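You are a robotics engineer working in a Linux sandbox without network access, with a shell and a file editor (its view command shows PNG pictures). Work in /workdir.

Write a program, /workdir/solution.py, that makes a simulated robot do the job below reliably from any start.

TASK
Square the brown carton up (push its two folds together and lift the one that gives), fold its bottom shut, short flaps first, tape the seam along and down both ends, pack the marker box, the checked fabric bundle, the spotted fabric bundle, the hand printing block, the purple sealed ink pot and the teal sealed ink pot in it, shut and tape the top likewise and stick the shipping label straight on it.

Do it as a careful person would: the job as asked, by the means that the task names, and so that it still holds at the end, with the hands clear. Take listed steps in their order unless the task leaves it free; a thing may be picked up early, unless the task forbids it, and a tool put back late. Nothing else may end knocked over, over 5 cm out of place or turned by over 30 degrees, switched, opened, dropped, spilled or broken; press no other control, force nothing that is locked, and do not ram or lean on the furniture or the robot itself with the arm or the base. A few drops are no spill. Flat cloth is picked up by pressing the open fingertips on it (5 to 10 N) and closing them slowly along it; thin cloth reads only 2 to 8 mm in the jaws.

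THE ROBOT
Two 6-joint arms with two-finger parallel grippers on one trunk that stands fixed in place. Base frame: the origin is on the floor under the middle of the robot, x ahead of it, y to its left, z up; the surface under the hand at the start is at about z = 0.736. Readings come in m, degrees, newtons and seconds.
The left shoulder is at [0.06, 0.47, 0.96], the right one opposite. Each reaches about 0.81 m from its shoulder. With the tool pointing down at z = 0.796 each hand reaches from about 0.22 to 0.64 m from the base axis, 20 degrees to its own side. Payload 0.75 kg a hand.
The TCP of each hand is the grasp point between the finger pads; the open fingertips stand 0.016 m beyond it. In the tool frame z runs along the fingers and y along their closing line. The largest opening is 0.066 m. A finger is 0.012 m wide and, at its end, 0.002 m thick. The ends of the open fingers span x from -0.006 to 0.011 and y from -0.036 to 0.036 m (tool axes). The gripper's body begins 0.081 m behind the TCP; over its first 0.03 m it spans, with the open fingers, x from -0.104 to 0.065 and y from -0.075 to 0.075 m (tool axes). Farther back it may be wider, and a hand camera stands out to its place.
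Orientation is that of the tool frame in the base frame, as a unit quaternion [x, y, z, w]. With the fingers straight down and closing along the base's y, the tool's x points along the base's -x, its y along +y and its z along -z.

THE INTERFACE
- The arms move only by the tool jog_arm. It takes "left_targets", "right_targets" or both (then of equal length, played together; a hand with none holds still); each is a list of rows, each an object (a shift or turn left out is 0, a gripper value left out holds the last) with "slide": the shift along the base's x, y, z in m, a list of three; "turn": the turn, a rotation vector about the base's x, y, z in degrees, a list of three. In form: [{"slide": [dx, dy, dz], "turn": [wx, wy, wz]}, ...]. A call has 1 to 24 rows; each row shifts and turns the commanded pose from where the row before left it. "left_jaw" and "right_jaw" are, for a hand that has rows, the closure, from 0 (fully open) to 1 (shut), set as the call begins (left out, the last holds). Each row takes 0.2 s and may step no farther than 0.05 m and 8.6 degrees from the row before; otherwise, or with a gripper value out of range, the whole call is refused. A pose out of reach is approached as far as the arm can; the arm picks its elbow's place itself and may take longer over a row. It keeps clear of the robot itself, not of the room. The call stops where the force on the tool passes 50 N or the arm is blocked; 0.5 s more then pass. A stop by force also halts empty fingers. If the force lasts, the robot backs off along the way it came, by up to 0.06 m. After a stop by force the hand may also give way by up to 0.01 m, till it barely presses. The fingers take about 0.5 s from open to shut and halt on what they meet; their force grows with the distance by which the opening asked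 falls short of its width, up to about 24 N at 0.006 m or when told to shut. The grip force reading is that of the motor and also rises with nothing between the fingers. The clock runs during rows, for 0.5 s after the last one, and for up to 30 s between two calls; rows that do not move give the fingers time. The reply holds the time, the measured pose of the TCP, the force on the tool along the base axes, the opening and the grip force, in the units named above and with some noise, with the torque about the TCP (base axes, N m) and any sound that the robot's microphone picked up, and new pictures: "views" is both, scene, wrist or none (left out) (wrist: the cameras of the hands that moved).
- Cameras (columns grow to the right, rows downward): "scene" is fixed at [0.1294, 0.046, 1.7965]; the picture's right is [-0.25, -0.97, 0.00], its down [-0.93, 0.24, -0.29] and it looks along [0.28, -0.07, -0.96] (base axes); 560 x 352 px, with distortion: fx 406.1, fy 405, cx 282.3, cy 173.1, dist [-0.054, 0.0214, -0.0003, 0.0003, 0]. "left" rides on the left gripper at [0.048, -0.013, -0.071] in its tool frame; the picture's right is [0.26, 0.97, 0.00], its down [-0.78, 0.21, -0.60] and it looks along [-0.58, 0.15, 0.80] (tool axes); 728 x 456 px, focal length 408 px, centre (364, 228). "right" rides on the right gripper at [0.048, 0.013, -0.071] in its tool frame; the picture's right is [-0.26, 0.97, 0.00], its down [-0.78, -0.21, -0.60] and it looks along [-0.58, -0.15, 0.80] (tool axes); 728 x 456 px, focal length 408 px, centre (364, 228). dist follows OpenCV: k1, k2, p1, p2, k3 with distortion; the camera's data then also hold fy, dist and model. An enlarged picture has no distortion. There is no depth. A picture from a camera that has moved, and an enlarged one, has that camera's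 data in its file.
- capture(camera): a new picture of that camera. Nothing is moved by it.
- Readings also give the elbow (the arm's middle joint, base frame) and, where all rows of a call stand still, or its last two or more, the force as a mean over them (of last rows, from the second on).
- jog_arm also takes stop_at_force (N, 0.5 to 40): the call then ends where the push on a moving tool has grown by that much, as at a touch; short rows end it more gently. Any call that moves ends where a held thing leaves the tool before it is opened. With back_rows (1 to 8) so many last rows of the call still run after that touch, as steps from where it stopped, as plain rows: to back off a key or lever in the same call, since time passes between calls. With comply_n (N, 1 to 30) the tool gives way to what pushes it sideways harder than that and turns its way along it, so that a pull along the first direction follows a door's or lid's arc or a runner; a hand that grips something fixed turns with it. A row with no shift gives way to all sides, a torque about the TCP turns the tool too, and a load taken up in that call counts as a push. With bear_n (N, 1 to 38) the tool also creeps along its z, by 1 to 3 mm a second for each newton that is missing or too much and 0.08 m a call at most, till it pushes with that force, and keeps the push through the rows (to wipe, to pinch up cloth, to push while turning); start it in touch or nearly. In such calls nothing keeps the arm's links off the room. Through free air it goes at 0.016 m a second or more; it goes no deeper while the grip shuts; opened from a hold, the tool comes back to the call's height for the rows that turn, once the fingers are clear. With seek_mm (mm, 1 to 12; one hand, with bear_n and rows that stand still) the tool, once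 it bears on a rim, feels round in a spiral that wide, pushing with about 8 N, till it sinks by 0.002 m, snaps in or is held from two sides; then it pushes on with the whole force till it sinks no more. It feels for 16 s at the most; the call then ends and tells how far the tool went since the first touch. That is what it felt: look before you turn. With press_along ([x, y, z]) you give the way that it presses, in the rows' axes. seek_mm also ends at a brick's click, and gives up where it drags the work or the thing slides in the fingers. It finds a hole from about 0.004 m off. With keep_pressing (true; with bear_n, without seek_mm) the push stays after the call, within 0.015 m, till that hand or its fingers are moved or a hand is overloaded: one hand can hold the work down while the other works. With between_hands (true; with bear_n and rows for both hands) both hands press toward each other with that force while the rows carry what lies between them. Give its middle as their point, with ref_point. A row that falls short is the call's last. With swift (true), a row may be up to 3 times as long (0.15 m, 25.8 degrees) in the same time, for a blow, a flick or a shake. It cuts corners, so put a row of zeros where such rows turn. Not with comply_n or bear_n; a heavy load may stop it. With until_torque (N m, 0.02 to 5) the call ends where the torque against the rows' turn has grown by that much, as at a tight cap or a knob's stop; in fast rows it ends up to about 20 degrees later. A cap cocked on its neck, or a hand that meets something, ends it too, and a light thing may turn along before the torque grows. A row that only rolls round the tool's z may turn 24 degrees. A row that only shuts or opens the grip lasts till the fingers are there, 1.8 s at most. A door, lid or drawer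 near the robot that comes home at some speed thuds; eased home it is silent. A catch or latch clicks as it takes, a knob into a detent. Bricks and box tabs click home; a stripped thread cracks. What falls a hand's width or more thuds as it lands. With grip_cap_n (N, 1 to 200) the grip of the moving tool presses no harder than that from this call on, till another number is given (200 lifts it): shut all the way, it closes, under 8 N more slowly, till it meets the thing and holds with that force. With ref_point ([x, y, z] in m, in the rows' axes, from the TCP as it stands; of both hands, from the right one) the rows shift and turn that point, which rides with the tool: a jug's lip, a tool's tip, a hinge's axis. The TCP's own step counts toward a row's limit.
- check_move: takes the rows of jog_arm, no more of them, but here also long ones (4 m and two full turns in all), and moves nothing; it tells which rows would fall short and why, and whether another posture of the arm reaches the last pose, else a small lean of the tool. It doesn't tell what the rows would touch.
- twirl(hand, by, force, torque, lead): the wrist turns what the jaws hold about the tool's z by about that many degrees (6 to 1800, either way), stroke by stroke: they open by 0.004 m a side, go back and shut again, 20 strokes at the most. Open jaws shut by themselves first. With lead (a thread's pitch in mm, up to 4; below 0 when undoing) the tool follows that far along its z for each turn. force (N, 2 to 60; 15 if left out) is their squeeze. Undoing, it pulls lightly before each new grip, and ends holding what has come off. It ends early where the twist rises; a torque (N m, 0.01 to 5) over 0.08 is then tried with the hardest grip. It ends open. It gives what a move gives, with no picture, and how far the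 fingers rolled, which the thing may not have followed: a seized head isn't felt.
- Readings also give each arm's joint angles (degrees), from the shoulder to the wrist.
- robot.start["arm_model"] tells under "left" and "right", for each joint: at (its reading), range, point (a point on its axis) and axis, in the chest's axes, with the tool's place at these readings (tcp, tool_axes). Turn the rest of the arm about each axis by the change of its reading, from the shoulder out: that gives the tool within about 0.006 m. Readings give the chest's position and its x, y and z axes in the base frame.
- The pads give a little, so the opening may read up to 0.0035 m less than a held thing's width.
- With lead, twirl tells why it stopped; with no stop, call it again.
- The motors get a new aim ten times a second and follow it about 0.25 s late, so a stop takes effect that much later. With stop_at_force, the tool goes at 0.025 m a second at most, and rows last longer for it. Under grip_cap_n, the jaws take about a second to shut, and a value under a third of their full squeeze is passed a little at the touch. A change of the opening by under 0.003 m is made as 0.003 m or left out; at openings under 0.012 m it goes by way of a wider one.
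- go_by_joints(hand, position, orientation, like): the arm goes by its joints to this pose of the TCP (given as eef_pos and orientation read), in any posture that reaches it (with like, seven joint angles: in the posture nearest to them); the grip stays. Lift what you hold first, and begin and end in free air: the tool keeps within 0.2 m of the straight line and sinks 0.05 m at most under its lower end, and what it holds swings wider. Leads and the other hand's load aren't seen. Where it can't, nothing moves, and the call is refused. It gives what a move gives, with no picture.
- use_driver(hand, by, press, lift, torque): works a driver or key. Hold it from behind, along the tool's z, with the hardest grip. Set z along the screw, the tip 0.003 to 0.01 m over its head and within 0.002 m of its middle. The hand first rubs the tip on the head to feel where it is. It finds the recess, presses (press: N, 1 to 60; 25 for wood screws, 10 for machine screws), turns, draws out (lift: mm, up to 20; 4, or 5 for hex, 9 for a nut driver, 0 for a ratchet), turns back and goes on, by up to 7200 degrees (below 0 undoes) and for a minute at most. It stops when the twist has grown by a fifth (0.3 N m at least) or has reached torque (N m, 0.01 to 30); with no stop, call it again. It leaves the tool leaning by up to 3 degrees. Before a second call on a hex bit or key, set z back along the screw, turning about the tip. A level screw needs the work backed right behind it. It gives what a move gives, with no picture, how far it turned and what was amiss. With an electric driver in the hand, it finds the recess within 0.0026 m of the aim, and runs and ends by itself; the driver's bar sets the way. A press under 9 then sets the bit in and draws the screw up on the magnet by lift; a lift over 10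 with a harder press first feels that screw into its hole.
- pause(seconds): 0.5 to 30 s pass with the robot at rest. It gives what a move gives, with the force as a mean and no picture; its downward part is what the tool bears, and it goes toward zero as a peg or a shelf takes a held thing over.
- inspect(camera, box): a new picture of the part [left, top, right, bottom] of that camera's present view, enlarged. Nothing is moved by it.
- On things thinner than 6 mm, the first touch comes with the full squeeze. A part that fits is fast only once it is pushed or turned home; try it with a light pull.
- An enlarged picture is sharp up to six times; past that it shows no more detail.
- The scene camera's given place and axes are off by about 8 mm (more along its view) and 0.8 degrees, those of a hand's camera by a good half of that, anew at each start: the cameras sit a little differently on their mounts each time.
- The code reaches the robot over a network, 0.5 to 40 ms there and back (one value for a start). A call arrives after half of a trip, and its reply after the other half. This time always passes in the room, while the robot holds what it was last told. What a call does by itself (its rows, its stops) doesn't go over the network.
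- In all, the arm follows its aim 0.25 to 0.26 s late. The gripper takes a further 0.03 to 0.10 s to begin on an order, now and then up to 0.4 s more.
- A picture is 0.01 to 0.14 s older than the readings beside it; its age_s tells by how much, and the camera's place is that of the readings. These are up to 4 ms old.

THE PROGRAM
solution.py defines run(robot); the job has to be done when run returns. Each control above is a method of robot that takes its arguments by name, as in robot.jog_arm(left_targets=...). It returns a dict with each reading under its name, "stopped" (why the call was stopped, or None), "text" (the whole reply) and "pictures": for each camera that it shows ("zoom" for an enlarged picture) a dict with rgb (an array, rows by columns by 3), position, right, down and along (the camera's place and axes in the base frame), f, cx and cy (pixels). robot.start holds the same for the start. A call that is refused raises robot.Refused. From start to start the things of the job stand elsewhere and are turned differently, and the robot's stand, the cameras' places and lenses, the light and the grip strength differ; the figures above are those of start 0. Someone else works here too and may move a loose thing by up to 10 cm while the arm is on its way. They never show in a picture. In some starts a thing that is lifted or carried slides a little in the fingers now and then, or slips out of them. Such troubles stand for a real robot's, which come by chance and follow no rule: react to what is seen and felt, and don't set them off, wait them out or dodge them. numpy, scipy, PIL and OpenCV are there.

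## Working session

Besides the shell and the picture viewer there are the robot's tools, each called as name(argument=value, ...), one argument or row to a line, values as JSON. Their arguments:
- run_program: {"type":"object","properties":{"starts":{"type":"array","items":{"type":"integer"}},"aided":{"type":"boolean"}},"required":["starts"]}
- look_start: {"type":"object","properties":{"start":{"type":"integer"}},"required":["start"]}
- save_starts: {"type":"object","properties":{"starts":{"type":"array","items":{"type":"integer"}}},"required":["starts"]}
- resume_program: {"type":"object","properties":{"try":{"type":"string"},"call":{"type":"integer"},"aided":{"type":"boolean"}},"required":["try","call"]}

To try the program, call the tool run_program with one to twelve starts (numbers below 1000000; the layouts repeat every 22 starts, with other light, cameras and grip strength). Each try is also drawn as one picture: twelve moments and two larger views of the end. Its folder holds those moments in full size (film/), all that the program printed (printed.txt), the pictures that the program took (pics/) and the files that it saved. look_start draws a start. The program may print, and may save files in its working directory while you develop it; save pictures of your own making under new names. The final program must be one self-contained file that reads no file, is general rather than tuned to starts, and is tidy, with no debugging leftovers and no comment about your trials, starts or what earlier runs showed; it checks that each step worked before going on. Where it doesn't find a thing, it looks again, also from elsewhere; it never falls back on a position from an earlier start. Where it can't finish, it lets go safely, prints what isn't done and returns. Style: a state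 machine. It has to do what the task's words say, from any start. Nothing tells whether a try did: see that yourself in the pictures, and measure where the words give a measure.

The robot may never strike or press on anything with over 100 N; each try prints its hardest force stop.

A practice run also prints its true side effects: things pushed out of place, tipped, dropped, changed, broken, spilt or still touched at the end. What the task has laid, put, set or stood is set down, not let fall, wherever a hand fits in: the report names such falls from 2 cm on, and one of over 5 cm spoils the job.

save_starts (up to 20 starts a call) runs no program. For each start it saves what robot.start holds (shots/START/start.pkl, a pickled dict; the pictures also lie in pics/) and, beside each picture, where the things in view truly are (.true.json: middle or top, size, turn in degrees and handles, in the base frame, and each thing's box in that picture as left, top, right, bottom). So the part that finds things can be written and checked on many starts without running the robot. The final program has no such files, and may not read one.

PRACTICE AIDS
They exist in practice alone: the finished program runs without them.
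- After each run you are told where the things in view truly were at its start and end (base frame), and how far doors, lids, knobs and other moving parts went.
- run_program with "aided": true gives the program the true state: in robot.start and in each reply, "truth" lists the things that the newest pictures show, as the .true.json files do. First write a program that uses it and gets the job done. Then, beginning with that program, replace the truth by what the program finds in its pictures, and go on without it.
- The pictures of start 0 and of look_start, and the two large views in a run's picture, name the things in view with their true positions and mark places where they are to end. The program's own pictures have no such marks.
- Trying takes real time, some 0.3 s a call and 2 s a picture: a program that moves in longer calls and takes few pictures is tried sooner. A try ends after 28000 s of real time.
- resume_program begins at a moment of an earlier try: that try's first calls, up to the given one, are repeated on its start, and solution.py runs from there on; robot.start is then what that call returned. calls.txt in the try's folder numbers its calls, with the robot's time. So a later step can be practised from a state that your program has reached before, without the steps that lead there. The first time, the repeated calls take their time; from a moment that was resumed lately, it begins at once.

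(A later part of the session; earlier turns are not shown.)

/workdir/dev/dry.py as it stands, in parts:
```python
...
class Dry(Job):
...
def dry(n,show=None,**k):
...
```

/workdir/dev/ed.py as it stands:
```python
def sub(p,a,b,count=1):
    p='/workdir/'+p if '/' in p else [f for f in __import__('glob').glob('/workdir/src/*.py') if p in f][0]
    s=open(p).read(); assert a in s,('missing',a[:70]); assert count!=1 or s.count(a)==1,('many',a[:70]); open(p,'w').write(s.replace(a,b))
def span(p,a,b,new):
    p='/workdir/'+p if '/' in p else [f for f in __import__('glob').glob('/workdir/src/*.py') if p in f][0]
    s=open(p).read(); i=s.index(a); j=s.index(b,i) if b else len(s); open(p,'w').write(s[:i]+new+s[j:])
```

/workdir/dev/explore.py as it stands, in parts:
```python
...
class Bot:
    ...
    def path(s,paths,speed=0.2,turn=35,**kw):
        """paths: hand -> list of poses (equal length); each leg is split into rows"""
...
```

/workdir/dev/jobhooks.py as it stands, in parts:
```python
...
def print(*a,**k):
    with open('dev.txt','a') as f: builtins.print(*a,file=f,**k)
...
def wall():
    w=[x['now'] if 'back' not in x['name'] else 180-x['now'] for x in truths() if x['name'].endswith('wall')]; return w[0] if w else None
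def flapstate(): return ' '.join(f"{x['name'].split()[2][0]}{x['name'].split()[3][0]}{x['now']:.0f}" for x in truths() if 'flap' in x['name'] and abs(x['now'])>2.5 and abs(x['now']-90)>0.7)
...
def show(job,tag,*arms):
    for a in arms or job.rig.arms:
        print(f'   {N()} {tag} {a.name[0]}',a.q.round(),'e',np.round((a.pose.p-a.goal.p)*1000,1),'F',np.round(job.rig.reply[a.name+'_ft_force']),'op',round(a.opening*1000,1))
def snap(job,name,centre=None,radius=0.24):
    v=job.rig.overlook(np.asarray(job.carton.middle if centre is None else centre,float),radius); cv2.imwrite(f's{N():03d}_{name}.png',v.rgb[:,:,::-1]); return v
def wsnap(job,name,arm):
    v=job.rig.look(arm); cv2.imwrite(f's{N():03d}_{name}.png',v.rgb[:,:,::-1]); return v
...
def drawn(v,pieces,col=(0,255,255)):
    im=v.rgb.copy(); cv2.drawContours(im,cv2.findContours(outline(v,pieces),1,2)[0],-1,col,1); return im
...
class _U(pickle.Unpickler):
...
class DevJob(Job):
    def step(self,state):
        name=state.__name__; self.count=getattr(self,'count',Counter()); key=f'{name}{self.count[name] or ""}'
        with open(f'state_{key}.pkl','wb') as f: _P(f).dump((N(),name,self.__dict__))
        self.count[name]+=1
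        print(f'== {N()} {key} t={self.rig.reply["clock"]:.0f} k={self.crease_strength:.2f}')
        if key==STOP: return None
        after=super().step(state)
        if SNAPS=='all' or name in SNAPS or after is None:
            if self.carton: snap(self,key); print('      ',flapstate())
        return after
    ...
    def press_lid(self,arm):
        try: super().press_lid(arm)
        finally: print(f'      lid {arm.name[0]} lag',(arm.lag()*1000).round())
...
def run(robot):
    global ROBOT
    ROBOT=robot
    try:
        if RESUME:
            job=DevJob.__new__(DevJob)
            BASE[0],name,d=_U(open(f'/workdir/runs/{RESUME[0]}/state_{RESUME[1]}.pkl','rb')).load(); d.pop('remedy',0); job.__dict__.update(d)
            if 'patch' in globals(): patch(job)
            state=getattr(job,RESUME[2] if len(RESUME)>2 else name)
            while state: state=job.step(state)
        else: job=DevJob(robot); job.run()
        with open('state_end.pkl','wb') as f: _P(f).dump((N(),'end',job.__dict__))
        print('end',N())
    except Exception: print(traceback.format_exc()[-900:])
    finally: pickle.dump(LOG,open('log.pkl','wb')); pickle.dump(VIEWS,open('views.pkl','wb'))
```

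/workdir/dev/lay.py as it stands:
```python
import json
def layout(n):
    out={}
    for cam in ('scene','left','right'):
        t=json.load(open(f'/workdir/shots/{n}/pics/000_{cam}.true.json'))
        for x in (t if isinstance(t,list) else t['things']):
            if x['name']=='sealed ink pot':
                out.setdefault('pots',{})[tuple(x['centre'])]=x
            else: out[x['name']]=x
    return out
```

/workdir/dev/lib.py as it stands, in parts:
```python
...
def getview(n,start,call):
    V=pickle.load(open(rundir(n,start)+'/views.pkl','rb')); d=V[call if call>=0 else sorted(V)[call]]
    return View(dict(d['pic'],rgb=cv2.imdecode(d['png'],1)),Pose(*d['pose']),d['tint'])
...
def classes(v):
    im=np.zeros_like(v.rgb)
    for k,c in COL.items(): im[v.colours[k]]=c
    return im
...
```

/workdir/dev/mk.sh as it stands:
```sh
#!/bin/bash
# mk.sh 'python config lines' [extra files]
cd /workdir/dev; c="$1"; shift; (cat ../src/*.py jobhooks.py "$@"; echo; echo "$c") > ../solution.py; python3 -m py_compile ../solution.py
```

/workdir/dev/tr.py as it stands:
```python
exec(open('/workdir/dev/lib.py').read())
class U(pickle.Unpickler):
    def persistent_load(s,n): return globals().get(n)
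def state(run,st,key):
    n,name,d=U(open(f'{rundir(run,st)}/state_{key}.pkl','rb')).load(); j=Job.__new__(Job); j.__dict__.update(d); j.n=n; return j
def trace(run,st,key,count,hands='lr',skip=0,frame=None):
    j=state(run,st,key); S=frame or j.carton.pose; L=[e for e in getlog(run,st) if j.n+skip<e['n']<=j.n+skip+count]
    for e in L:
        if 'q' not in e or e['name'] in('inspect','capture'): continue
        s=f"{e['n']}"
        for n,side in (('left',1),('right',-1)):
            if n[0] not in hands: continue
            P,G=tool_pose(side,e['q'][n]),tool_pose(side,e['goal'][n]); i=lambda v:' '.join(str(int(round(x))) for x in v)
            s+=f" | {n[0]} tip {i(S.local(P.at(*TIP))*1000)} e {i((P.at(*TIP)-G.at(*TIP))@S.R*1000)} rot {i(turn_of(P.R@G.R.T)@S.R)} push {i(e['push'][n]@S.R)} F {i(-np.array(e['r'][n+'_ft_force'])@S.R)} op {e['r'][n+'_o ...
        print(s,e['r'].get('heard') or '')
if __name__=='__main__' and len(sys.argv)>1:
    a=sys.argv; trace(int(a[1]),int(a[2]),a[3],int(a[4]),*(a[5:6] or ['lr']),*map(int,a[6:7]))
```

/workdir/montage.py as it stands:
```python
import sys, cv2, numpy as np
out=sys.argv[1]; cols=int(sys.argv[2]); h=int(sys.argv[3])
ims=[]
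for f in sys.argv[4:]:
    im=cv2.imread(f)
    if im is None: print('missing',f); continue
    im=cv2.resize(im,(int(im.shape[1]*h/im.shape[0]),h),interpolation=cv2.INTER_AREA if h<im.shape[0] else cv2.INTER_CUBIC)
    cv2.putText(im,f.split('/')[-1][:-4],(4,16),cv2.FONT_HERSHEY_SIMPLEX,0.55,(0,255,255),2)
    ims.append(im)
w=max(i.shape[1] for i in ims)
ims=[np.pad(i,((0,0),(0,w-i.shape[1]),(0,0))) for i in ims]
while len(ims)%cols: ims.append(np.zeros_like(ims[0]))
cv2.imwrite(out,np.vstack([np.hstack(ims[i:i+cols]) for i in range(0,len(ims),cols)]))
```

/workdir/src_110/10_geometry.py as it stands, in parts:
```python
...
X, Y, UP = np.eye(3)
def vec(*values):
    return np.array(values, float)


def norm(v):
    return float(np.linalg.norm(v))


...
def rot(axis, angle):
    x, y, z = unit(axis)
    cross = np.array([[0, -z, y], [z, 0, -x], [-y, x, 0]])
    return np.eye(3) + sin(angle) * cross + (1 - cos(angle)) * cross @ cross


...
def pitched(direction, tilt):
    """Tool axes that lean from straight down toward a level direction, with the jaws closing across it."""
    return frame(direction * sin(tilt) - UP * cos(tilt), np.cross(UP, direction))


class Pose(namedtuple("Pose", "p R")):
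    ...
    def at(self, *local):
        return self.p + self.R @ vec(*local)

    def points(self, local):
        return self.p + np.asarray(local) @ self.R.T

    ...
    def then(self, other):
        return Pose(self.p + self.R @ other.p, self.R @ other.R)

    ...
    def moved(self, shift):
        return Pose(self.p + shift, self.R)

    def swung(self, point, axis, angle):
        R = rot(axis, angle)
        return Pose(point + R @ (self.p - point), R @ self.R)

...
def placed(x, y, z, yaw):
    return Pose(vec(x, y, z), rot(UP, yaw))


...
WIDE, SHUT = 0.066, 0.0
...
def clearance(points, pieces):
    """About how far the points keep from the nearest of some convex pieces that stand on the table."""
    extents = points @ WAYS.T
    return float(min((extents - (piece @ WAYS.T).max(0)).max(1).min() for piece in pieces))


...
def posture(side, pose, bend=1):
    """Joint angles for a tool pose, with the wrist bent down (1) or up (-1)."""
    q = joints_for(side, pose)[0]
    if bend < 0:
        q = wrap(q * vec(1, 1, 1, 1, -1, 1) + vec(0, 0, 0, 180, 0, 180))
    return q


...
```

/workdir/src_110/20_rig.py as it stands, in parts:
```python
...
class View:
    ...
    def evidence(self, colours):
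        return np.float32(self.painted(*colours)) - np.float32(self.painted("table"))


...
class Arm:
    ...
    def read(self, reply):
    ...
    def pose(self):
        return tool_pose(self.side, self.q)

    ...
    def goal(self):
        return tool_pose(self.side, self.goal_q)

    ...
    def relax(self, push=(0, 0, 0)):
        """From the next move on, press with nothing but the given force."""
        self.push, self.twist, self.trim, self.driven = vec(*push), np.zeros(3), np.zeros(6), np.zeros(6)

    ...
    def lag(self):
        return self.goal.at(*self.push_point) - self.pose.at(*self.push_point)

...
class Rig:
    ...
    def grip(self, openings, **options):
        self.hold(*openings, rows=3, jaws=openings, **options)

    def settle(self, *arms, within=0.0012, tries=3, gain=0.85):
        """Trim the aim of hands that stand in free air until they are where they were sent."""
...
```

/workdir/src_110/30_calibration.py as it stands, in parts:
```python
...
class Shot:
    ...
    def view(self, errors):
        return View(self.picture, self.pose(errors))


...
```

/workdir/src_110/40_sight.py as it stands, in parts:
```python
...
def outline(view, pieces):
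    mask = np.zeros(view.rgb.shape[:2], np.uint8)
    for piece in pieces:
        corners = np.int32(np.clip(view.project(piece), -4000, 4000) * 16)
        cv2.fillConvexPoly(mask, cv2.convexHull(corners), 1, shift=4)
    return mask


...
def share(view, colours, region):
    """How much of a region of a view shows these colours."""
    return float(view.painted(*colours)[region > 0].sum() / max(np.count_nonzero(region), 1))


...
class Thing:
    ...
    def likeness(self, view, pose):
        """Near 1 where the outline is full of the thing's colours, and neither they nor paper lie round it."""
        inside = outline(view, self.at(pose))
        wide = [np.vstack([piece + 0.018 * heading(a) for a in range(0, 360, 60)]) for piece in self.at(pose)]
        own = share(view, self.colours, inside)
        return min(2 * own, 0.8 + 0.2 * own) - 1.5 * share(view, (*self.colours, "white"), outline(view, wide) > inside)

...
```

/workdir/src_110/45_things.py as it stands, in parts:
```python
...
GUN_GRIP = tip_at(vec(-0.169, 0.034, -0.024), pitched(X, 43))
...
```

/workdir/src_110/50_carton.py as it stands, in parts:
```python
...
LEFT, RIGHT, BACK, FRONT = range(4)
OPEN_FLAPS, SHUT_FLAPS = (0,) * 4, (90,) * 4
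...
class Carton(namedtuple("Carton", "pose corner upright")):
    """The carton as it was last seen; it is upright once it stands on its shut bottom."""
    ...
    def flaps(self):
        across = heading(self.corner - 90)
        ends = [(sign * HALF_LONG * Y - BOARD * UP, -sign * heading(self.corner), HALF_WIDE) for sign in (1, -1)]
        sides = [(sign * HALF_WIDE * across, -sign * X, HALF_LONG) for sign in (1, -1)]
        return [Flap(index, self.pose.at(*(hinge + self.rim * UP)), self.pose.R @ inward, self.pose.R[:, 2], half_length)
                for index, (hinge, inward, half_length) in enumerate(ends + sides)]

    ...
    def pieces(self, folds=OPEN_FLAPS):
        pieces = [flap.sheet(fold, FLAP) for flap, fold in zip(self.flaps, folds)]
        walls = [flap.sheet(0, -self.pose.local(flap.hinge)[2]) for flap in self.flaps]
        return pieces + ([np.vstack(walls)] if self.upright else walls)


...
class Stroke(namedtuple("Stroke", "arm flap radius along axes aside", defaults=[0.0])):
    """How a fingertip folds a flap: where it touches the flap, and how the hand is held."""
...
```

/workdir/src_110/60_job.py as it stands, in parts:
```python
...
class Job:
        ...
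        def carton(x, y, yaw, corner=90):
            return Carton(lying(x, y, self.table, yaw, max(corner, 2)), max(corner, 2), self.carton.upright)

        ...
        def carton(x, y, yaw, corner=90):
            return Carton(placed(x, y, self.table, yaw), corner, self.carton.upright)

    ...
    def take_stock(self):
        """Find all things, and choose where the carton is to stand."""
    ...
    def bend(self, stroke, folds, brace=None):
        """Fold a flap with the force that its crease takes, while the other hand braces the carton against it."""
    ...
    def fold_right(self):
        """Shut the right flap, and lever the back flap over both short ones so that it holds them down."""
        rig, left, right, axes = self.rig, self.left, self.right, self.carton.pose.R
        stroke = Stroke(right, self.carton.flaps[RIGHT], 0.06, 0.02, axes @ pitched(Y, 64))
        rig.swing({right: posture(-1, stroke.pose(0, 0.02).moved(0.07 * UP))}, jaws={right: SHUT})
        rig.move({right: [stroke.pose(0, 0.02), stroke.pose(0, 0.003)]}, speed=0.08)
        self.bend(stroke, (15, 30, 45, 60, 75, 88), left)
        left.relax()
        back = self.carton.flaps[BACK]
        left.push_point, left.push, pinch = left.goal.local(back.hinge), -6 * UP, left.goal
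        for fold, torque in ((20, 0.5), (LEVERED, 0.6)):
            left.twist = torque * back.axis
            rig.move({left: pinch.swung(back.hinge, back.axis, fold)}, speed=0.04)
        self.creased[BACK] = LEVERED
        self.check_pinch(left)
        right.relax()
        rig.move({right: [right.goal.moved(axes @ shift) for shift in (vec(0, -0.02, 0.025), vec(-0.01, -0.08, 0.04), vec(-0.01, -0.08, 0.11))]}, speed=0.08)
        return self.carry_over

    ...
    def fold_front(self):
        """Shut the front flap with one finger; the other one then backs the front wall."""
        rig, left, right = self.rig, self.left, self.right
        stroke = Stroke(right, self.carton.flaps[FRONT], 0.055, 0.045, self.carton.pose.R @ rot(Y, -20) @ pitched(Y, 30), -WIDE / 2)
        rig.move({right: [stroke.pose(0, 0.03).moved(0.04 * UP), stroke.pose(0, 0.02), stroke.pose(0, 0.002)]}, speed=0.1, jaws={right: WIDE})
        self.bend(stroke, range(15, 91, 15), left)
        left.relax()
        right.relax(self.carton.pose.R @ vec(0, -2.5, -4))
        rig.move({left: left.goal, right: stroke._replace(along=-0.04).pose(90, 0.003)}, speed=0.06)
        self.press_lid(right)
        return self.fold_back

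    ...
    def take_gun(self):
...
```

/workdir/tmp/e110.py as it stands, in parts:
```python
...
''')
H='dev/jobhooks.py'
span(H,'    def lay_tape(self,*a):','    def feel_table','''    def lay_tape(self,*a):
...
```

View /workdir/tmp/m.png

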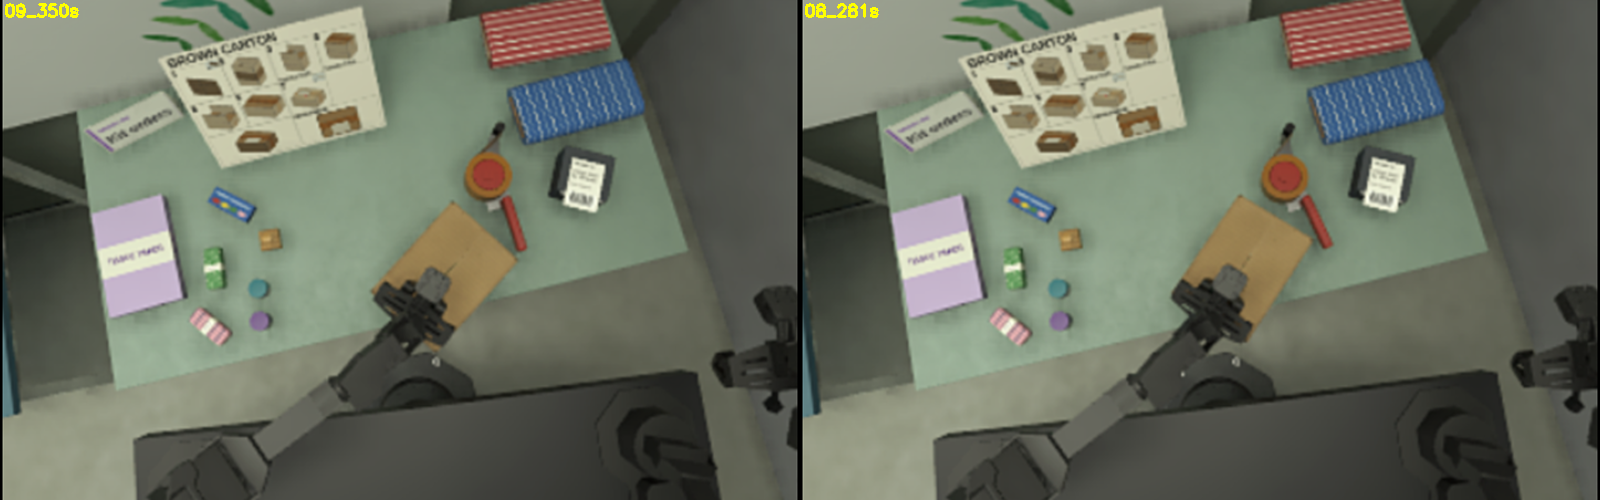

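```bash
cd /workdir; cat > tmp/e111.py <<'EOF'
import sys; sys.path.insert(0,'/workdir/dev')
from ed import *
J='60_'
sub(J,'''        self.bend(stroke, (15, 30, 45, 60, 75, 88), left)
''','''        self.bend(stroke, (15, 30, 45, 60, 75, 88), left)
        rig.settle(right, within=0.003, gain=0.6)
''')
span(J,'        """Shut the front flap with one finger','        self.press_lid(right)','''        """Crease the front flap with one finger opposite the left hand, so that the push does not turn the carton.
        Then shut it where the left hand keeps its room; the other finger now backs the front wall."""
        rig, left, right = self.rig, self.left, self.right
        stroke = Stroke(right, self.carton.flaps[FRONT], 0.055, 0.045, self.carton.pose.R @ rot(Y, -20) @ pitched(Y, 30), -WIDE / 2)
        nearer = stroke._replace(along=-0.04)
        rig.move({right: [stroke.pose(0, 0.03).moved(0.04 * UP), stroke.pose(0, 0.02), stroke.pose(0, 0.002)]}, speed=0.1, jaws={right: WIDE})
        self.bend(stroke, range(15, 91, 15), left)
        left.relax(-6 * UP)
        right.relax()
        rig.move({left: [left.goal] * 4, right: [stroke.pose(70), stroke.pose(50), stroke.pose(35, 0.006), nearer.pose(35, 0.006)]}, speed=0.07)
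        self.bend(nearer, (45, 60, 75, 90), left)
''')
H='dev/jobhooks.py'
sub(H,'''        if RESUME:
''','''        if RESUME:
            if isinstance(RESUME,list):
                def off(r):
                    d=_U(open(f'/workdir/runs/{r[0]}/state_{r[1]}.pkl','rb')).load()[2]['rig'].reply
                    return sum(norm(np.subtract(d[k],robot.start[k])) for k in ('left_eef_pos','right_eef_pos'))+0.0005*abs(d['clock']-robot.start['clock'])
                RESUME=min(RESUME,key=off); print(RESUME)
''')
sub(H,'    global ROBOT\n','    global ROBOT,RESUME\n')
sub(H,'if key==STOP:','if STOP and key in STOP.split():')
EOF
python3 tmp/e111.py; cat > dev/x.py <<'EOF'

def probe(self):
    rig,right=self.rig,self.right
    move=rig.move
    def mv(paths,**k):
        if right.holds:
            snap(self,'a',right.goal.p+vec(-0.1,0.03,0.08),0.15); wsnap(self,'l',self.left); g=right.goal
            for h in (0.01,0.02,0.03,0.04,0.05):
                move({right:g.moved(h*UP)},speed=0.05); show(self,'up',right); print(flapstate())
                snap(self,'b',right.goal.p+vec(-0.1,0.03,0.08),0.15)
            raise SystemError
        move(paths,**k)
    rig.move=mv
    self.take_gun()
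DevJob.probe=probe
EOF
dev/mk.sh "RESUME=[('110_start13','take_gun','probe'),('110_start3','fold_right'),('110_start15','fold_front')]; STOP='take_gun review_flaps'" x.py
```

```text
(no output)
```

resume_program(
  try="110_start13",
  call=192,
  aided=true,
)

```text
start 13: the program ran to its end; ended at 302 s after 24 calls; force stops 1, the hardest at 50 N; side effects: kit carton back bottom is still touched; kit carton front bottom is still touched; kit gun is still touched; kit carton right is still touched; picture: runs/111_start13/film.png
truly, at the start (base frame, m): brown carton middle [0.461, 0.088, 0.744], turned -82.0 degrees; marker box middle [0.685, 0.385, 0.752], turned -125.0 degrees; brown carton inside top [0.417, 0.082, 0.831], turned -82.0 degrees; checked fabric bundle middle [0.4, 0.452, 0.758], turned -44.0 degrees; spotted fabric bundle middle [0.533, 0.433, 0.758], turned -87.0 degrees; hand printing block middle [0.588, 0.298, 0.764], turned -86.0 degrees; sealed ink pot middle [0.398, 0.33, 0.763], turned -79.0 degrees; sealed ink pot middle [0.473, 0.328, 0.763], turned -64.0 degrees; shipping label middle [0.616, -0.44, 0.817], turned -111.0 degrees; brown carton back bottom flap middle [0.393, -0.094, 0.754], turned to 0.0 degrees (shut 90.0, open 0.0); brown carton front bottom flap middle [0.369, 0.074, 0.744], turned to 0.0 degrees (shut 90.0, open 0.0); brown carton left bottom flap middle [0.367, 0.11, 0.751], turned to 0.0 degrees (shut 90.0, open 0.0); brown carton left wall middle [0.456, 0.123, 0.751], turned to 2.0 degrees (shut 90.0, open 0.0); brown carton back wall middle [0.486, -0.08, 0.754], turned to 178.0 degrees (shut 90.0, open 0.0); brown carton left top flap middle [0.545, 0.136, 0.751], turned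 to 0.0 degrees (shut 90.0, open 0.0); brown carton front top flap middle [0.554, 0.102, 0.744], turned to 0.0 degrees (shut 90.0, open 0.0)
truly, at the end (base frame, m): brown carton middle [0.397, -0.157, 0.879], turned -42.0 degrees; marker box middle [0.685, 0.385, 0.752], turned -125.0 degrees; brown carton inside top [0.455, -0.092, 0.923], turned -42.0 degrees; checked fabric bundle middle [0.4, 0.452, 0.758], turned -44.0 degrees; spotted fabric bundle middle [0.533, 0.433, 0.758], turned -87.0 degrees; hand printing block middle [0.588, 0.298, 0.764], turned -86.0 degrees; sealed ink pot middle [0.398, 0.33, 0.763], turned -79.0 degrees; sealed ink pot middle [0.473, 0.328, 0.763], turned -64.0 degrees; shipping label middle [0.616, -0.44, 0.817], turned -111.0 degrees; brown carton left bottom flap middle [0.396, -0.037, 0.926], turned to 89.7 degrees (shut 90.0, open 0.0); red tape gun middle [0.626, -0.255, 0.774], turned 8.0 degrees; brown carton back bottom flap middle [0.48, -0.056, 0.93], turned to 89.2 degrees (shut 90.0, open 0.0); brown carton front bottom flap middle [0.426, -0.125, 0.93], turned to 89.5 degrees (shut 90.0, open 0.0); brown carton back wall middle [0.509, -0.024, 0.879], turned to 88.1 degrees (shut 90.0, open 0.0); brown carton right bottom flap middle [0.511, -0.144, 0.926], turned to 89.7 degrees (shut 90.0, open 0.0); brown carton right wall middle [0.544, -0.172, 0.879], turned to 91.9 degrees (shut 90.0, open 0.0)
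truly, parts that move: brown carton back bottom flap turns from 90 (shut) to 0 (open) degrees: 0 at the start, -10.9 to 90.3 on the way, 89.2 at the end; brown carton front bottom flap turns from 90 (shut) to 0 (open) degrees: 0 at the start, -2.2 to 90.3 on the way, 89.5 at the end; brown carton left bottom flap turns from 90 (shut) to 0 (open) degrees: 0 at the start, 0 to 93.9 on the way, 89.7 at the end; brown carton left wall turns from 90 (shut) to 0 (open) degrees: 2 at the start, 2 to 135 on the way, 91.9 at the end; brown carton back wall turns from 90 (shut) to 0 (open) degrees: 178 at the start, 45 to 178 on the way, 88.1 at the end; brown carton left top flap turns from 90 (shut) to 0 (open) degrees: 0 at the start, -1.1 to 0.2 on the way, -1.1 at the end; brown carton front top flap turns from 90 (shut) to 0 (open) degrees: 0 at the start, -1 to 2.1 on the way, 1.3 at the end; brown carton back top flap turns from 90 (shut) to 0 (open) degrees: 0 at the start, -0.7 to 0.7 on the way, -0.1 at the end
```

resume_program(
  try="110_start3",
  call=144,
  aided=true,
)

```text
start 3: the program ran to its end; ended at 292 s after 53 calls; force stops 0; side effects: kit carton back bottom is still touched; kit carton front bottom is still touched; picture: runs/112_start3/film.png
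truly, at the start (base frame, m): brown carton middle [0.456, 0.062, 0.742], turned -102.0 degrees; marker box middle [0.657, 0.293, 0.751], turned -104.0 degrees; brown carton inside top [0.412, 0.071, 0.829], turned -102.0 degrees; checked fabric bundle middle [0.325, 0.412, 0.757], turned -70.0 degrees; spotted fabric bundle middle [0.51, 0.44, 0.757], turned -100.0 degrees; hand printing block middle [0.497, 0.31, 0.762], turned -96.0 degrees; sealed ink pot middle [0.335, 0.31, 0.761], turned -51.0 degrees; sealed ink pot middle [0.427, 0.311, 0.761], turned -79.0 degrees; shipping label middle [0.462, -0.485, 0.816], turned -81.0 degrees; brown carton back bottom flap middle [0.33, -0.085, 0.752], turned to 0.0 degrees (shut 90.0, open 0.0); brown carton back wall middle [0.421, -0.104, 0.752], turned to 178.0 degrees (shut 90.0, open 0.0); brown carton front bottom flap middle [0.364, 0.081, 0.742], turned to 0.0 degrees (shut 90.0, open 0.0); brown carton left bottom flap middle [0.375, 0.115, 0.749], turned to 0.0 degrees (shut 90.0, open 0.0); brown carton left wall middle [0.463, 0.097, 0.749], turned to 2.0 degrees (shut 90.0, open 0.0); brown carton back top flap middle [0.513, -0.123, 0.752], turned to 0.0 degrees (shut 90.0, open 0.0); brown carton front top flap middle [0.548, 0.043, 0.742], turned to 0.0 degrees (shut 90.0, open 0.0)
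truly, at the end (base frame, m): brown carton middle [0.355, -0.114, 0.877], turned -40.0 degrees; marker box middle [0.657, 0.293, 0.751], turned -104.0 degrees; brown carton inside top [0.411, -0.047, 0.922], turned -40.0 degrees; checked fabric bundle middle [0.325, 0.412, 0.757], turned -70.0 degrees; spotted fabric bundle middle [0.51, 0.44, 0.757], turned -100.0 degrees; hand printing block middle [0.497, 0.31, 0.762], turned -96.0 degrees; sealed ink pot middle [0.335, 0.31, 0.761], turned -51.0 degrees; sealed ink pot middle [0.427, 0.311, 0.761], turned -79.0 degrees; shipping label middle [0.462, -0.485, 0.816], turned -81.0 degrees; brown carton left bottom flap middle [0.352, 0.002, 0.924], turned to 90.0 degrees (shut 90.0, open 0.0); brown carton back bottom flap middle [0.441, -0.015, 0.928], turned to 90.3 degrees (shut 90.0, open 0.0); brown carton front bottom flap middle [0.383, -0.08, 0.928], turned to 90.3 degrees (shut 90.0, open 0.0); brown carton left wall middle [0.319, 0.031, 0.877], turned to 89.1 degrees (shut 90.0, open 0.0); brown carton back wall middle [0.469, 0.018, 0.877], turned to 90.9 degrees (shut 90.0, open 0.0); brown carton right bottom flap middle [0.473, -0.098, 0.924], turned to 90.0 degrees (shut 90.0, open 0.0); brown carton left top flap middle [0.319, 0.031, 0.787], turned to -1.1 degrees (shut 90.0, open 0.0)
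truly, parts that move: brown carton back bottom flap turns from 90 (shut) to 0 (open) degrees: 0 at the start, -8.9 to 90.3 on the way, 90.3 at the end; brown carton back wall turns from 90 (shut) to 0 (open) degrees: 178 at the start, 45 to 178 on the way, 90.9 at the end; brown carton front bottom flap turns from 90 (shut) to 0 (open) degrees: 0 at the start, -2 to 90.3 on the way, 90.3 at the end; brown carton left bottom flap turns from 90 (shut) to 0 (open) degrees: 0 at the start, 0 to 93.8 on the way, 90 at the end; brown carton left wall turns from 90 (shut) to 0 (open) degrees: 2 at the start, 2 to 135 on the way, 89.1 at the end; brown carton back top flap turns from 90 (shut) to 0 (open) degrees: 0 at the start, -0.7 to 1.3 on the way, 1.3 at the end; brown carton front top flap turns from 90 (shut) to 0 (open) degrees: 0 at the start, -1.1 to 1.8 on the way, -1 at the end; brown carton left top flap turns from 90 (shut) to 0 (open) degrees: 0 at the start, -1.1 to 0.2 on the way, -1.1 at the end
```

```bash
cd /workdir; for d in $(ls -d runs/11[1-3]_*); do echo $d; cut -c1-150 $d/dev.txt | grep -v '^$' | head -32; done
```

```text
runs/111_start13
('110_start13', 'take_gun', 'probe')
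== 192 probe t=281 k=0.68
    tape g scene [-8. -3.] 1 hand [-14.   1.] 8 sh 0.48
   208 up r [ 25.  45.  92. 100. -14. -86.] e [-0.7 -1.7 -5.3] F [ 13.   4. -16.] op 22.6
   210 up r [ 25.  44.  92. 106. -14. -92.] e [ -2.6  -3.2 -10.9] F [ 13.   3. -17.] op 22.6
   212 up r [ 25.  43.  93. 110. -14. -97.] e [ -5.9  -6.1 -20.1] F [ 18.   6. -26.] op 22.6
   214 up r [ 25.  43.  93. 112. -15. -99.] e [ -7.7  -7.3 -30.7] F [ 26.  11. -34.] op 22.6
216 STOPPED stopped in row 1 (right hand): the force on the tool passed its limit at 50 N (the readings are from
probe: stopped in row 1 (right hand): the force on the tool passed its limit at 50 N (the readings are from after the stop); the commanded pose is now
Traceback (most recent call last):
  File "solution.py", line 2363, in run
    while state: state=job.step(state)
                       ~~~~~~~~^^^^^^^
  File "solution.py", line 2298, in step
    with open(f'state_{key}.pkl','wb') as f: _P(f).dump((N(),name,self.__dict__))
                                             ~~~~~~~~~~^^^^^^^^^^^^^^^^^^^^^^^^^^
AttributeError: Can't get local object 'probe.<locals>.mv'
runs/112_start3
('110_start3', 'fold_right')
== 144 fold_right t=204 k=0.88
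== 158 carry_over t=228 k=1.40
      card 0.86 table 0.031   159  seen [ 0.384 -0.037] -4 th 90/89 err [-1. -2. -0.] -0.2 t90 lb88 bb43 rb88
      card 0.72 table 0.028   168  seen [ 0.408 -0.049] 50 th 90/89 err [ 0. -1. -1.] 1.2 t90 lb88 bb42 rb88
== 168 fold_front t=246 k=1.40
      lid r lag [0. 2. 2.]
== 181 fold_back t=262 k=0.69
      card 0.90 table 0.011   185  seen [ 0.411 -0.049] 50 th 90/89 err [-1. -2. -0.] -0.4 t90 bb22
      lid l lag [-3. -5.  4.]
      card 0.63 table 0.010   197  seen [ 0.412 -0.048] 49 th 90/89 err [ 1.  0. -0.] -0.5 t90 
      site off 2 -1
== 197 take_gun t=292 k=0.55
end 197
```

```bash
cd /workdir; python3 montage.py tmp/m.png 2 456 runs/111_start13/s*_a.png runs/111_start13/s215_b.png; python3 dev/tr.py 112 3 fold_right 7 lr 7 | sed -E 's/rot [-0-9 ]+push [-0-9 ]+//g'
```

```text
152 | l tip 86 65 192 e -1 0 0 F -2 1 0 op 2.5 | r tip -8 -61 205 e 8 -2 11 F 5 8 -18 op 0.0 
153 | l tip 86 65 192 e -1 0 0 F -2 1 -1 op 2.5 | r tip -10 -61 203 e 6 -2 9 F 3 5 -20 op 0.0 
154 | l tip 86 65 192 e -1 0 0 F -2 0 1 op 2.5 | r tip -15 -58 202 e 1 1 8 F 2 4 -23 op 0.0 
155 | l tip 86 65 192 e -1 0 0 F -2 1 0 op 2.5 | r tip -15 -57 200 e 0 2 6 F 1 5 -23 op 0.0 
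156 | l tip 86 68 192 e 1 3 0 F -10 4 -3 op 3.4 | r tip -27 -58 177 e -11 1 -17 F -2 -1 -7 op 0.0 
157 | l tip 83 68 190 e 0 3 -1 F -10 6 -3 op 3.2 | r tip -28 -58 176 e -12 1 -18 F -1 -2 -8 op 0.0 
158 | l tip 83 68 190 e 0 3 -1 F -7 5 -3 op 3.2 | r tip -25 -139 303 e 1 1 -1 F 0 -1 7 op 0.0 
```

View /workdir/tmp/m.png

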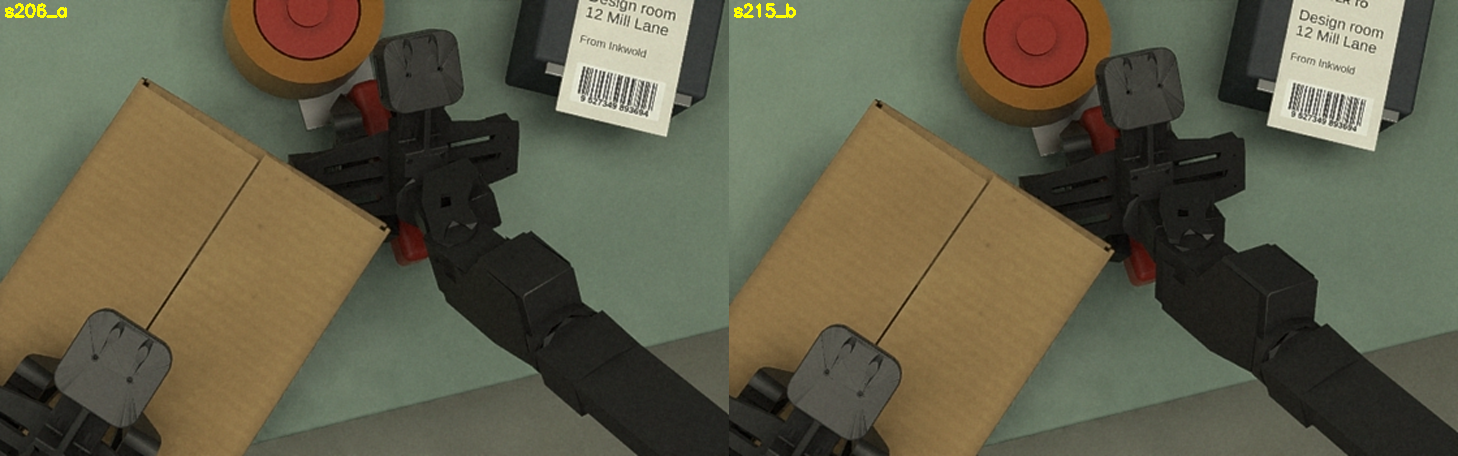

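```bash
cd /workdir; sed -n '/^def ease/,/^def weight/p;/^def clearance/,/^$/p;/^def hand_points/,/^$/p' src/10_geometry.py; grep -n '^[A-Z_, ]* = ' src/10_geometry.py; cat src/40_sight.py
```

```text
def hand_points(opening):
    """Points all over a hand's surface, in its tool frame."""
    points = []
    for side, back in itertools.product((1, -1), np.linspace(0, 0.09, 10)):
        wide, thick = np.interp(back, [0, 0.065], [0.006, 0.027]), np.interp(back, [0, 0.06], [0.002, 0.027])
        points += [(TIP[0] + x, side * (opening / 2 + y), back) for x in (-wide, 0, wide) for y in (0, thick)]
    points += itertools.product((-0.018, 0.018), np.linspace(-0.075, 0.075, 11), (0.09, 0.114))
    for x, back in ((0.04, 0.086), (0.064, 0.086), (0.064, 0.108), (-0.05, 0.11), (-0.078, 0.11), (-0.106, 0.112), (-0.115, 0.133)):
        points += [(x, y, back) for y in (-0.024, 0, 0.024)]
    return np.array(points) * vec(1, 1, -1) + TIP * UP

def clearance(points, pieces):
    """About how far the points keep from the nearest of some convex pieces that stand on the table."""
    extents = points @ WAYS.T
    return float(min((extents - (piece @ WAYS.T).max(0)).max(1).min() for piece in pieces))

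def ease(q):
    """How far a posture stays from the joints' ends, from a stretched elbow and from a straight wrist."""
    return float(min((q - JOINT_RANGE[:, 0]).min() - 8, (JOINT_RANGE[:, 1] - q).min() - 8, q[2] - 42, abs(q[4]) - 12))


def weight_torques(side, q):
21:X, Y, UP = np.eye(3)
116:        R = rot(axis, angle)
127:TIP, RAIL = vec(0.0025, 0, 0.016), vec(0, 0, -0.086)
128:WIDE, SHUT = 0.066, 0.0
129:WAYS = np.array([heading(angle) * cos(rise) + UP * sin(rise) for angle in range(0, 360, 5) for rise in (0, 35)] + [UP])
158:JOINT_RANGE = np.array([[-175, 175], [-104, 70], [2, 178], [-175, 175], [-105, 126], [-175, 175]], float)
159:UPPER_ARM, FOREARM, HAND = vec(0.06, 0, 0.3), 0.3, 0.1997
192:    W = (rot(UP, bearing(d)) @ rot(Y, lift + bend)).T @ pose.R


# ------------------------------------------------------------------- sight
# A thing is a list of convex pieces and a set of colours. It is found by moving its outline about until that
# covers as much of its colours, and as little of the table, as it can.

TABLE = 0.736


def brick(low, high):
    return np.array(list(itertools.product(*zip(low, high))), float)


def drum(x, y, radius, low, high):
    return np.array([vec(x, y, z) + radius * heading(a) for a in range(0, 360, 15) for z in (low, high)])


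def outline(view, pieces):
    mask = np.zeros(view.rgb.shape[:2], np.uint8)
    for piece in pieces:
        corners = np.int32(np.clip(view.project(piece), -4000, 4000) * 16)
        cv2.fillConvexPoly(mask, cv2.convexHull(corners), 1, shift=4)
    return mask


def fit(views, colours, shape, guess, steps, stiffness=0.0, doubt=0.0):
    """The numbers, near a guess, for which `shape` gives the pieces that fit the views best; `stiffness` is the
    cost of a step from the guess, and `doubt` that of each pixel covered."""
    evidence = [view.evidence(colours) - doubt for view in views]
    guess, steps = vec(*guess), vec(*steps)

    def misfit(change):
        pieces = shape(*(guess + change * steps))
        covered = sum(float(np.vdot(e, outline(view, pieces))) for view, e in zip(views, evidence))
        return stiffness * change @ change - covered

    change = np.zeros(len(guess))
    for size in (1, -0.6, 0.25):
        simplex = np.vstack([change, change + size * np.eye(len(guess))])
        change = optimize.minimize(misfit, change, method="Nelder-Mead",
                                   options={"initial_simplex": simplex, "xatol": 0.02, "fatol": 5}).x
    return guess + change * steps


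def share(view, colours, region):
    """How much of a region of a view shows these colours."""
    return float(view.painted(*colours)[region > 0].sum() / max(np.count_nonzero(region), 1))


def blobs(view, colours, height, size, count=8):
    """The places at a height where patches of these colours and of about this size show, the clearest first."""
    cell = size / 12
    grid = np.stack(np.meshgrid(np.arange(0.1, 0.95, cell), np.arange(-0.85, 0.85, cell), [height]), -1)[:, :, 0]
    columns, rows = np.float32(view.project(grid)).transpose(2, 0, 1)
    plan = cv2.remap(np.float32(view.painted(*colours)), columns, rows, cv2.INTER_LINEAR)
    patch = cv2.GaussianBlur(plan, (0, 0), 3.5) - cv2.GaussianBlur(plan, (0, 0), 8)
    peaks = (patch == cv2.dilate(patch, np.ones((9, 9)))) & (patch > 0.08)
    return grid[peaks][np.argsort(-patch[peaks])[:count]]


def table_tint(views):
    """How the table's top looks to a camera: it is the least red of the large things there."""
    grid = np.array([(x, y, TABLE) for x in np.arange(0.36, 0.8, 0.01) for y in np.arange(-0.65, 0.5, 0.01)])
    samples = []
    for view in views:
        pixels = view.project(grid)
        columns, rows = np.int32(pixels[view.shows(pixels)]).T
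        samples.append(view.shades[rows, columns])
    samples = np.vstack(samples)
    samples = samples[samples[:, 2] > np.percentile(samples[:, 2], 75) - 0.6]
    tint = np.median(samples[samples[:, 0] < np.percentile(samples[:, 0], 35)], axis=0)
    for _ in range(5):
        tint = np.median(samples[np.linalg.norm(samples[:, :2] - tint[:2], axis=1) < 0.06], axis=0)
    return tint


def table_edge(view, height):
    """The near edge of the table, as a pose on it whose x points across the table."""
    grid = np.stack(np.meshgrid(np.arange(0.1, 0.55, 0.003), np.arange(-0.55, 0.55, 0.01), [0]), -1)[:, :, 0]
    top, options = np.float32(view.painted("table") * np.exp(2 * view.shades[..., 2])), []
    for yaw in np.arange(-20, 20, 0.5):
        columns, rows = np.float32(view.project(placed(0, 0, height, yaw).points(grid))).transpose(2, 0, 1)
        profile = cv2.remap(top, columns, rows, cv2.INTER_LINEAR).mean(0)
        rise = np.convolve(profile, [1, 1, 1, 1, 0, -1, -1, -1, -1], "valid")
        options.append((rise.max(), grid[0, rise.argmax() + 4, 0], yaw))
    _, distance, yaw = max(options)
    return Pose(distance * heading(yaw) + height * UP, rot(UP, yaw))


class Thing:
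    """A loose thing. Its pieces are given about its foot, with x along it; `pose` is where it was last seen."""

    def __init__(self, name, colours, pieces, patch, period, patch_at=(0, 0)):
        self.name, self.colours, self.pieces = name, colours, pieces
        self.patch, self.patch_at, self.period = patch, vec(*patch_at, 0), period
        self.low, self.high = np.vstack(pieces).min(0), np.vstack(pieces).max(0)
        self.middle, self.pose = (self.low + self.high) / 2, None

    def at(self, pose):
        return [pose.points(piece) for piece in self.pieces]

    def likeness(self, view, pose):
        """Near 1 where the outline is full of the thing's colours, and neither they nor paper lie round it."""
        inside = outline(view, self.at(pose))
        wide = [np.vstack([piece + 0.018 * heading(a) for a in range(0, 360, 60)]) for piece in self.at(pose)]
        own = share(view, self.colours, inside)
        return min(2 * own, 0.8 + 0.2 * own) - 1.5 * share(view, (*self.colours, "white"), outline(view, wide) > inside)

    def refine(self, views, pose):
        x, y, yaw = fit(views, self.colours, lambda x, y, yaw: self.at(placed(x, y, pose.p[2], yaw)),
                        (*pose.p[:2], pose.yaw), (0.008, 0.008, 10))
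        return placed(x, y, pose.p[2], wrap(yaw, self.period))

    def search(self, view, height, near=None):
        """The pose, with its origin at a height, where the view shows the thing, or None."""
        options = []
        for spot in blobs(view, self.colours, height + self.high[2], self.patch):
            if near is None or norm(level(spot - near)) < 0.3:
                turns = [placed(*spot[:2], height, yaw) for yaw in range(0, self.period, 15)]
                turns = [pose.moved(-pose.R @ self.patch_at) for pose in turns]
                pose = max(turns, key=lambda pose: share(view, self.colours, outline(view, self.at(pose))))
                options.append(self.refine([view], pose))
        best = max(options, key=lambda pose: self.likeness(view, pose), default=None)
        return best if best and self.likeness(view, best) > 0.4 else None
```

```bash
cd /workdir; ls runs | wc -l; du -sh runs shots; ls shots | tr '\n' ' '; ls runs/*/views.pkl | sed 's/runs.//;s/.views.pkl//;s/_start/:/' | tr '\n' ' '; cat > tmp/a.py <<'EOF'
exec(open('/workdir/dev/cv.py').read())
j=state(110,13,'line_up'); v=getview(110,13,55); g=j.gun; true=placed(0.7927,-0.2427,0.7715,17.5)
print(g.likeness(v,g.pose),g.likeness(v,true))
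im=drawn(v,g.at(g.pose)); drawn(v,g.at(true),(0,0,255),im)
cv2.imwrite('/workdir/tmp/m.png',cv2.resize(np.hstack([im,classes(v)]),(1400,440))[:,:,::-1])
EOF
python3 tmp/a.py
```

```text
164
4.4G	runs
73M	shots
0 1 10 11 12 13 14 15 16 17 18 19 2 3 4 5 6 7 8 9 071:0 071:10 071:13 071:3 071:4 071:9 072:3 073:10 073:13 073:3 073:4 073:9 074:3 075:17 075:3 076:1 076:17 076:3 077:17 078:1 078:17 078:3 079:1 080:1 081:1 082:1 083:1 084:1 085:1 086:1 087:1 088:1 089:1 090:1 091:1 092:1 093:1 094:1 095:1 096:1 097:1 098:0 098:11 098:13 098:17 098:18 098:3 098:4 098:6 099:18 100:18 101:11 102:0 102:11 102:13 102:17 102:18 102:3 102:4 102:6 103:4 104:0 104:11 104:15 104:17 104:18 104:3 104:4 104:6 105:17 105:4 105:6 106:0 106:11 106:13 106:17 106:3 106:4 107:11 108:11 109:11 110:0 110:11 110:13 110:15 110:17 110:18 110:3 110:4 111:13 112:3 0.8374993607994976 0.9173092297892489
```

View /workdir/tmp/m.png

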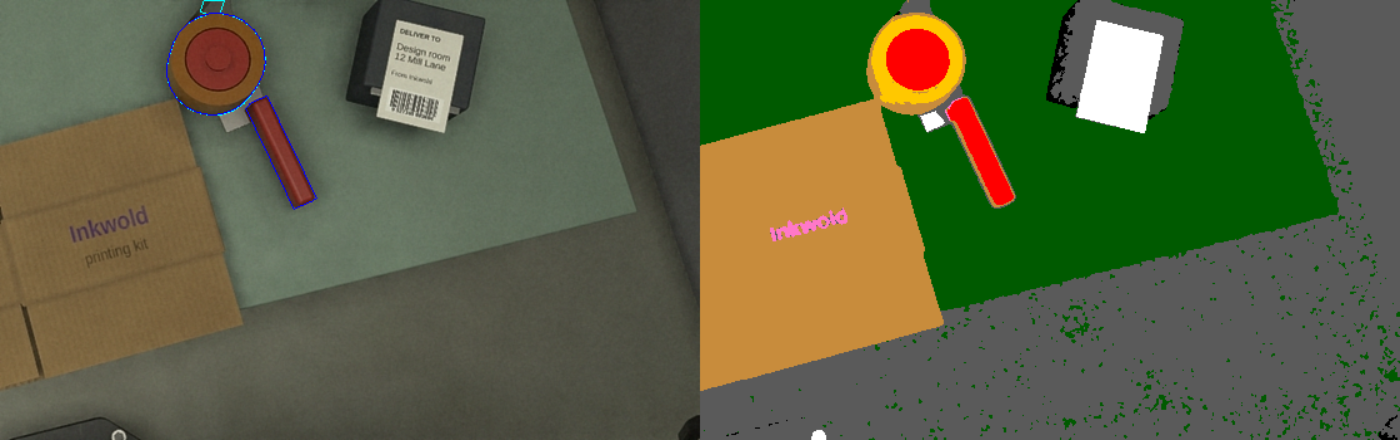

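```bash
cd /workdir; cat > tmp/e112.py <<'EOF'
import sys; sys.path.insert(0,'/workdir/dev')
from ed import *
J='60_'
sub('40_','''        options = []
        for spot in blobs''','''        options, evidence = [], view.evidence(self.colours)
        for spot in blobs''')
sub('40_','key=lambda pose: share(view, self.colours, outline(view, self.at(pose))))','key=lambda pose: np.vdot(evidence, outline(view, self.at(pose))))')
sub(J,'''        rig.settle(right, within=0.003, gain=0.6)
''','''        if right.lag()[2] < -0.003:  # The flap has caught on the back wall; drawing it outward squares the tube.
            rig.move({right: stroke._replace(radius=0.05).pose(90)}, speed=0.02)
''')
EOF
python3 tmp/e112.py; cat > tmp/a.py <<'EOF'
exec(open('/workdir/dev/dry.py').read())
for n in (13,8,3,1):
    j=Dry(n); j.take_stock()
    for k in (0,1):
      site=j.taping_sites[k]; c=Carton(site,90,bool(k)); box=[np.vstack(c.pieces(SHUT_FLAPS))]; grip=j.gun.pose.then(GUN_GRIP)
      s=f'{n} {site.p[:2].round(3)} {site.yaw:.0f}:'
      for turn in range(-12,17,4):
        g=grip.swung(grip.p,UP,turn); cl=clearance(g.points([(0,0,-d) for d in (0.1,0.15,0.2,0.24)]),box)
        b=max((1,-1),key=lambda b:min(110-abs(posture(-1,g.moved(h*UP),b)[3]-30) for h in (0,0.05)))
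        Q=[posture(-1,g.moved(h*UP),b) for h in (0,0.05)]
        s+=f' | {turn}: {cl*1000:.0f} q4 {Q[0][4]:.0f},{Q[1][4]:.0f} q3 {Q[0][3]:.0f},{Q[1][3]:.0f}'
      print(s)
EOF
python3 tmp/a.py
```

```text
13 [ 0.436 -0.072] 47: | -12: 62 q4 -14,-16 q3 92,113 | -8: 71 q4 -11,-12 q3 85,114 | -4: 81 q4 -8,-8 q3 76,118 | 0: 90 q4 -5,-5 q3 57,132 | 4: 97 q4 -3,-3 q3 6,175 | 8: 104 q4 4,5 q3 128,44 | 12: 111 q4 7,8 q3 106,60 | 16: 119 q4 10,11 q3 96,65
13 [ 0.436 -0.04 ] 49: | -12: 98 q4 -14,-16 q3 92,113 | -8: 104 q4 -11,-12 q3 85,114 | -4: 112 q4 -8,-8 q3 76,118 | 0: 119 q4 -5,-5 q3 57,132 | 4: 126 q4 -3,-3 q3 6,175 | 8: 133 q4 4,5 q3 128,44 | 12: 138 q4 7,8 q3 106,60 | 16: 143 q4 10,11 q3 96,65
8 [ 0.41  -0.048] 50: | -12: 111 q4 -27,-24 q3 59,76 | -8: 115 q4 -26,-21 q3 51,67 | -4: 119 q4 -25,-19 q3 42,58 | 0: 123 q4 -24,-17 q3 32,47 | 4: 127 q4 -23,-15 q3 22,34 | 8: 131 q4 -23,-14 q3 12,19 | 12: 135 q4 -23,-14 q3 2,3 | 16: 139 q4 -23,-14 q3 -8,-13
8 [ 0.41 -0.04] 51: | -12: 119 q4 -27,-24 q3 59,76 | -8: 124 q4 -26,-21 q3 51,67 | -4: 128 q4 -25,-19 q3 42,58 | 0: 132 q4 -24,-17 q3 32,47 | 4: 136 q4 -23,-15 q3 22,34 | 8: 140 q4 -23,-14 q3 12,19 | 12: 144 q4 -23,-14 q3 2,3 | 16: 147 q4 -23,-14 q3 -8,-13
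3 [ 0.41  -0.048] 50: | -12: 98 q4 -23,-22 q3 71,88 | -8: 104 q4 -21,-18 q3 62,81 | -4: 109 q4 -19,-15 q3 52,73 | 0: 113 q4 -17,-13 q3 41,62 | 4: 118 q4 -16,-10 q3 28,47 | 8: 123 q4 -15,-8 q3 14,27 | 12: 127 q4 -15,-8 q3 0,0 | 16: 132 q4 -15,-8 q3 -14,-26
3 [ 0.41 -0.04] 51: | -12: 107 q4 -23,-22 q3 71,88 | -8: 112 q4 -21,-18 q3 62,81 | -4: 117 q4 -19,-15 q3 52,73 | 0: 122 q4 -17,-13 q3 41,62 | 4: 127 q4 -16,-10 q3 28,47 | 8: 131 q4 -15,-8 q3 14,27 | 12: 136 q4 -15,-8 q3 0,0 | 16: 141 q4 -15,-8 q3 -14,-26
1 [ 0.41  -0.048] 50: | -12: 144 q4 -26,-22 q3 47,63 | -8: 148 q4 -26,-20 q3 38,53 | -4: 153 q4 -25,-18 q3 29,42 | 0: 157 q4 -24,-17 q3 20,29 | 4: 162 q4 -24,-16 q3 10,15 | 8: 166 q4 -24,-16 q3 1,1 | 12: 170 q4 -24,-16 q3 -9,-14 | 16: 174 q4 -24,-17 q3 -19,-28
1 [ 0.41 -0.04] 51: | -12: 152 q4 -26,-22 q3 47,63 | -8: 157 q4 -26,-20 q3 38,53 | -4: 162 q4 -25,-18 q3 29,42 | 0: 166 q4 -24,-17 q3 20,29 | 4: 171 q4 -24,-16 q3 10,15 | 8: 175 q4 -24,-16 q3 1,1 | 12: 179 q4 -24,-16 q3 -9,-14 | 16: 183 q4 -24,-17 q3 -19,-28
```

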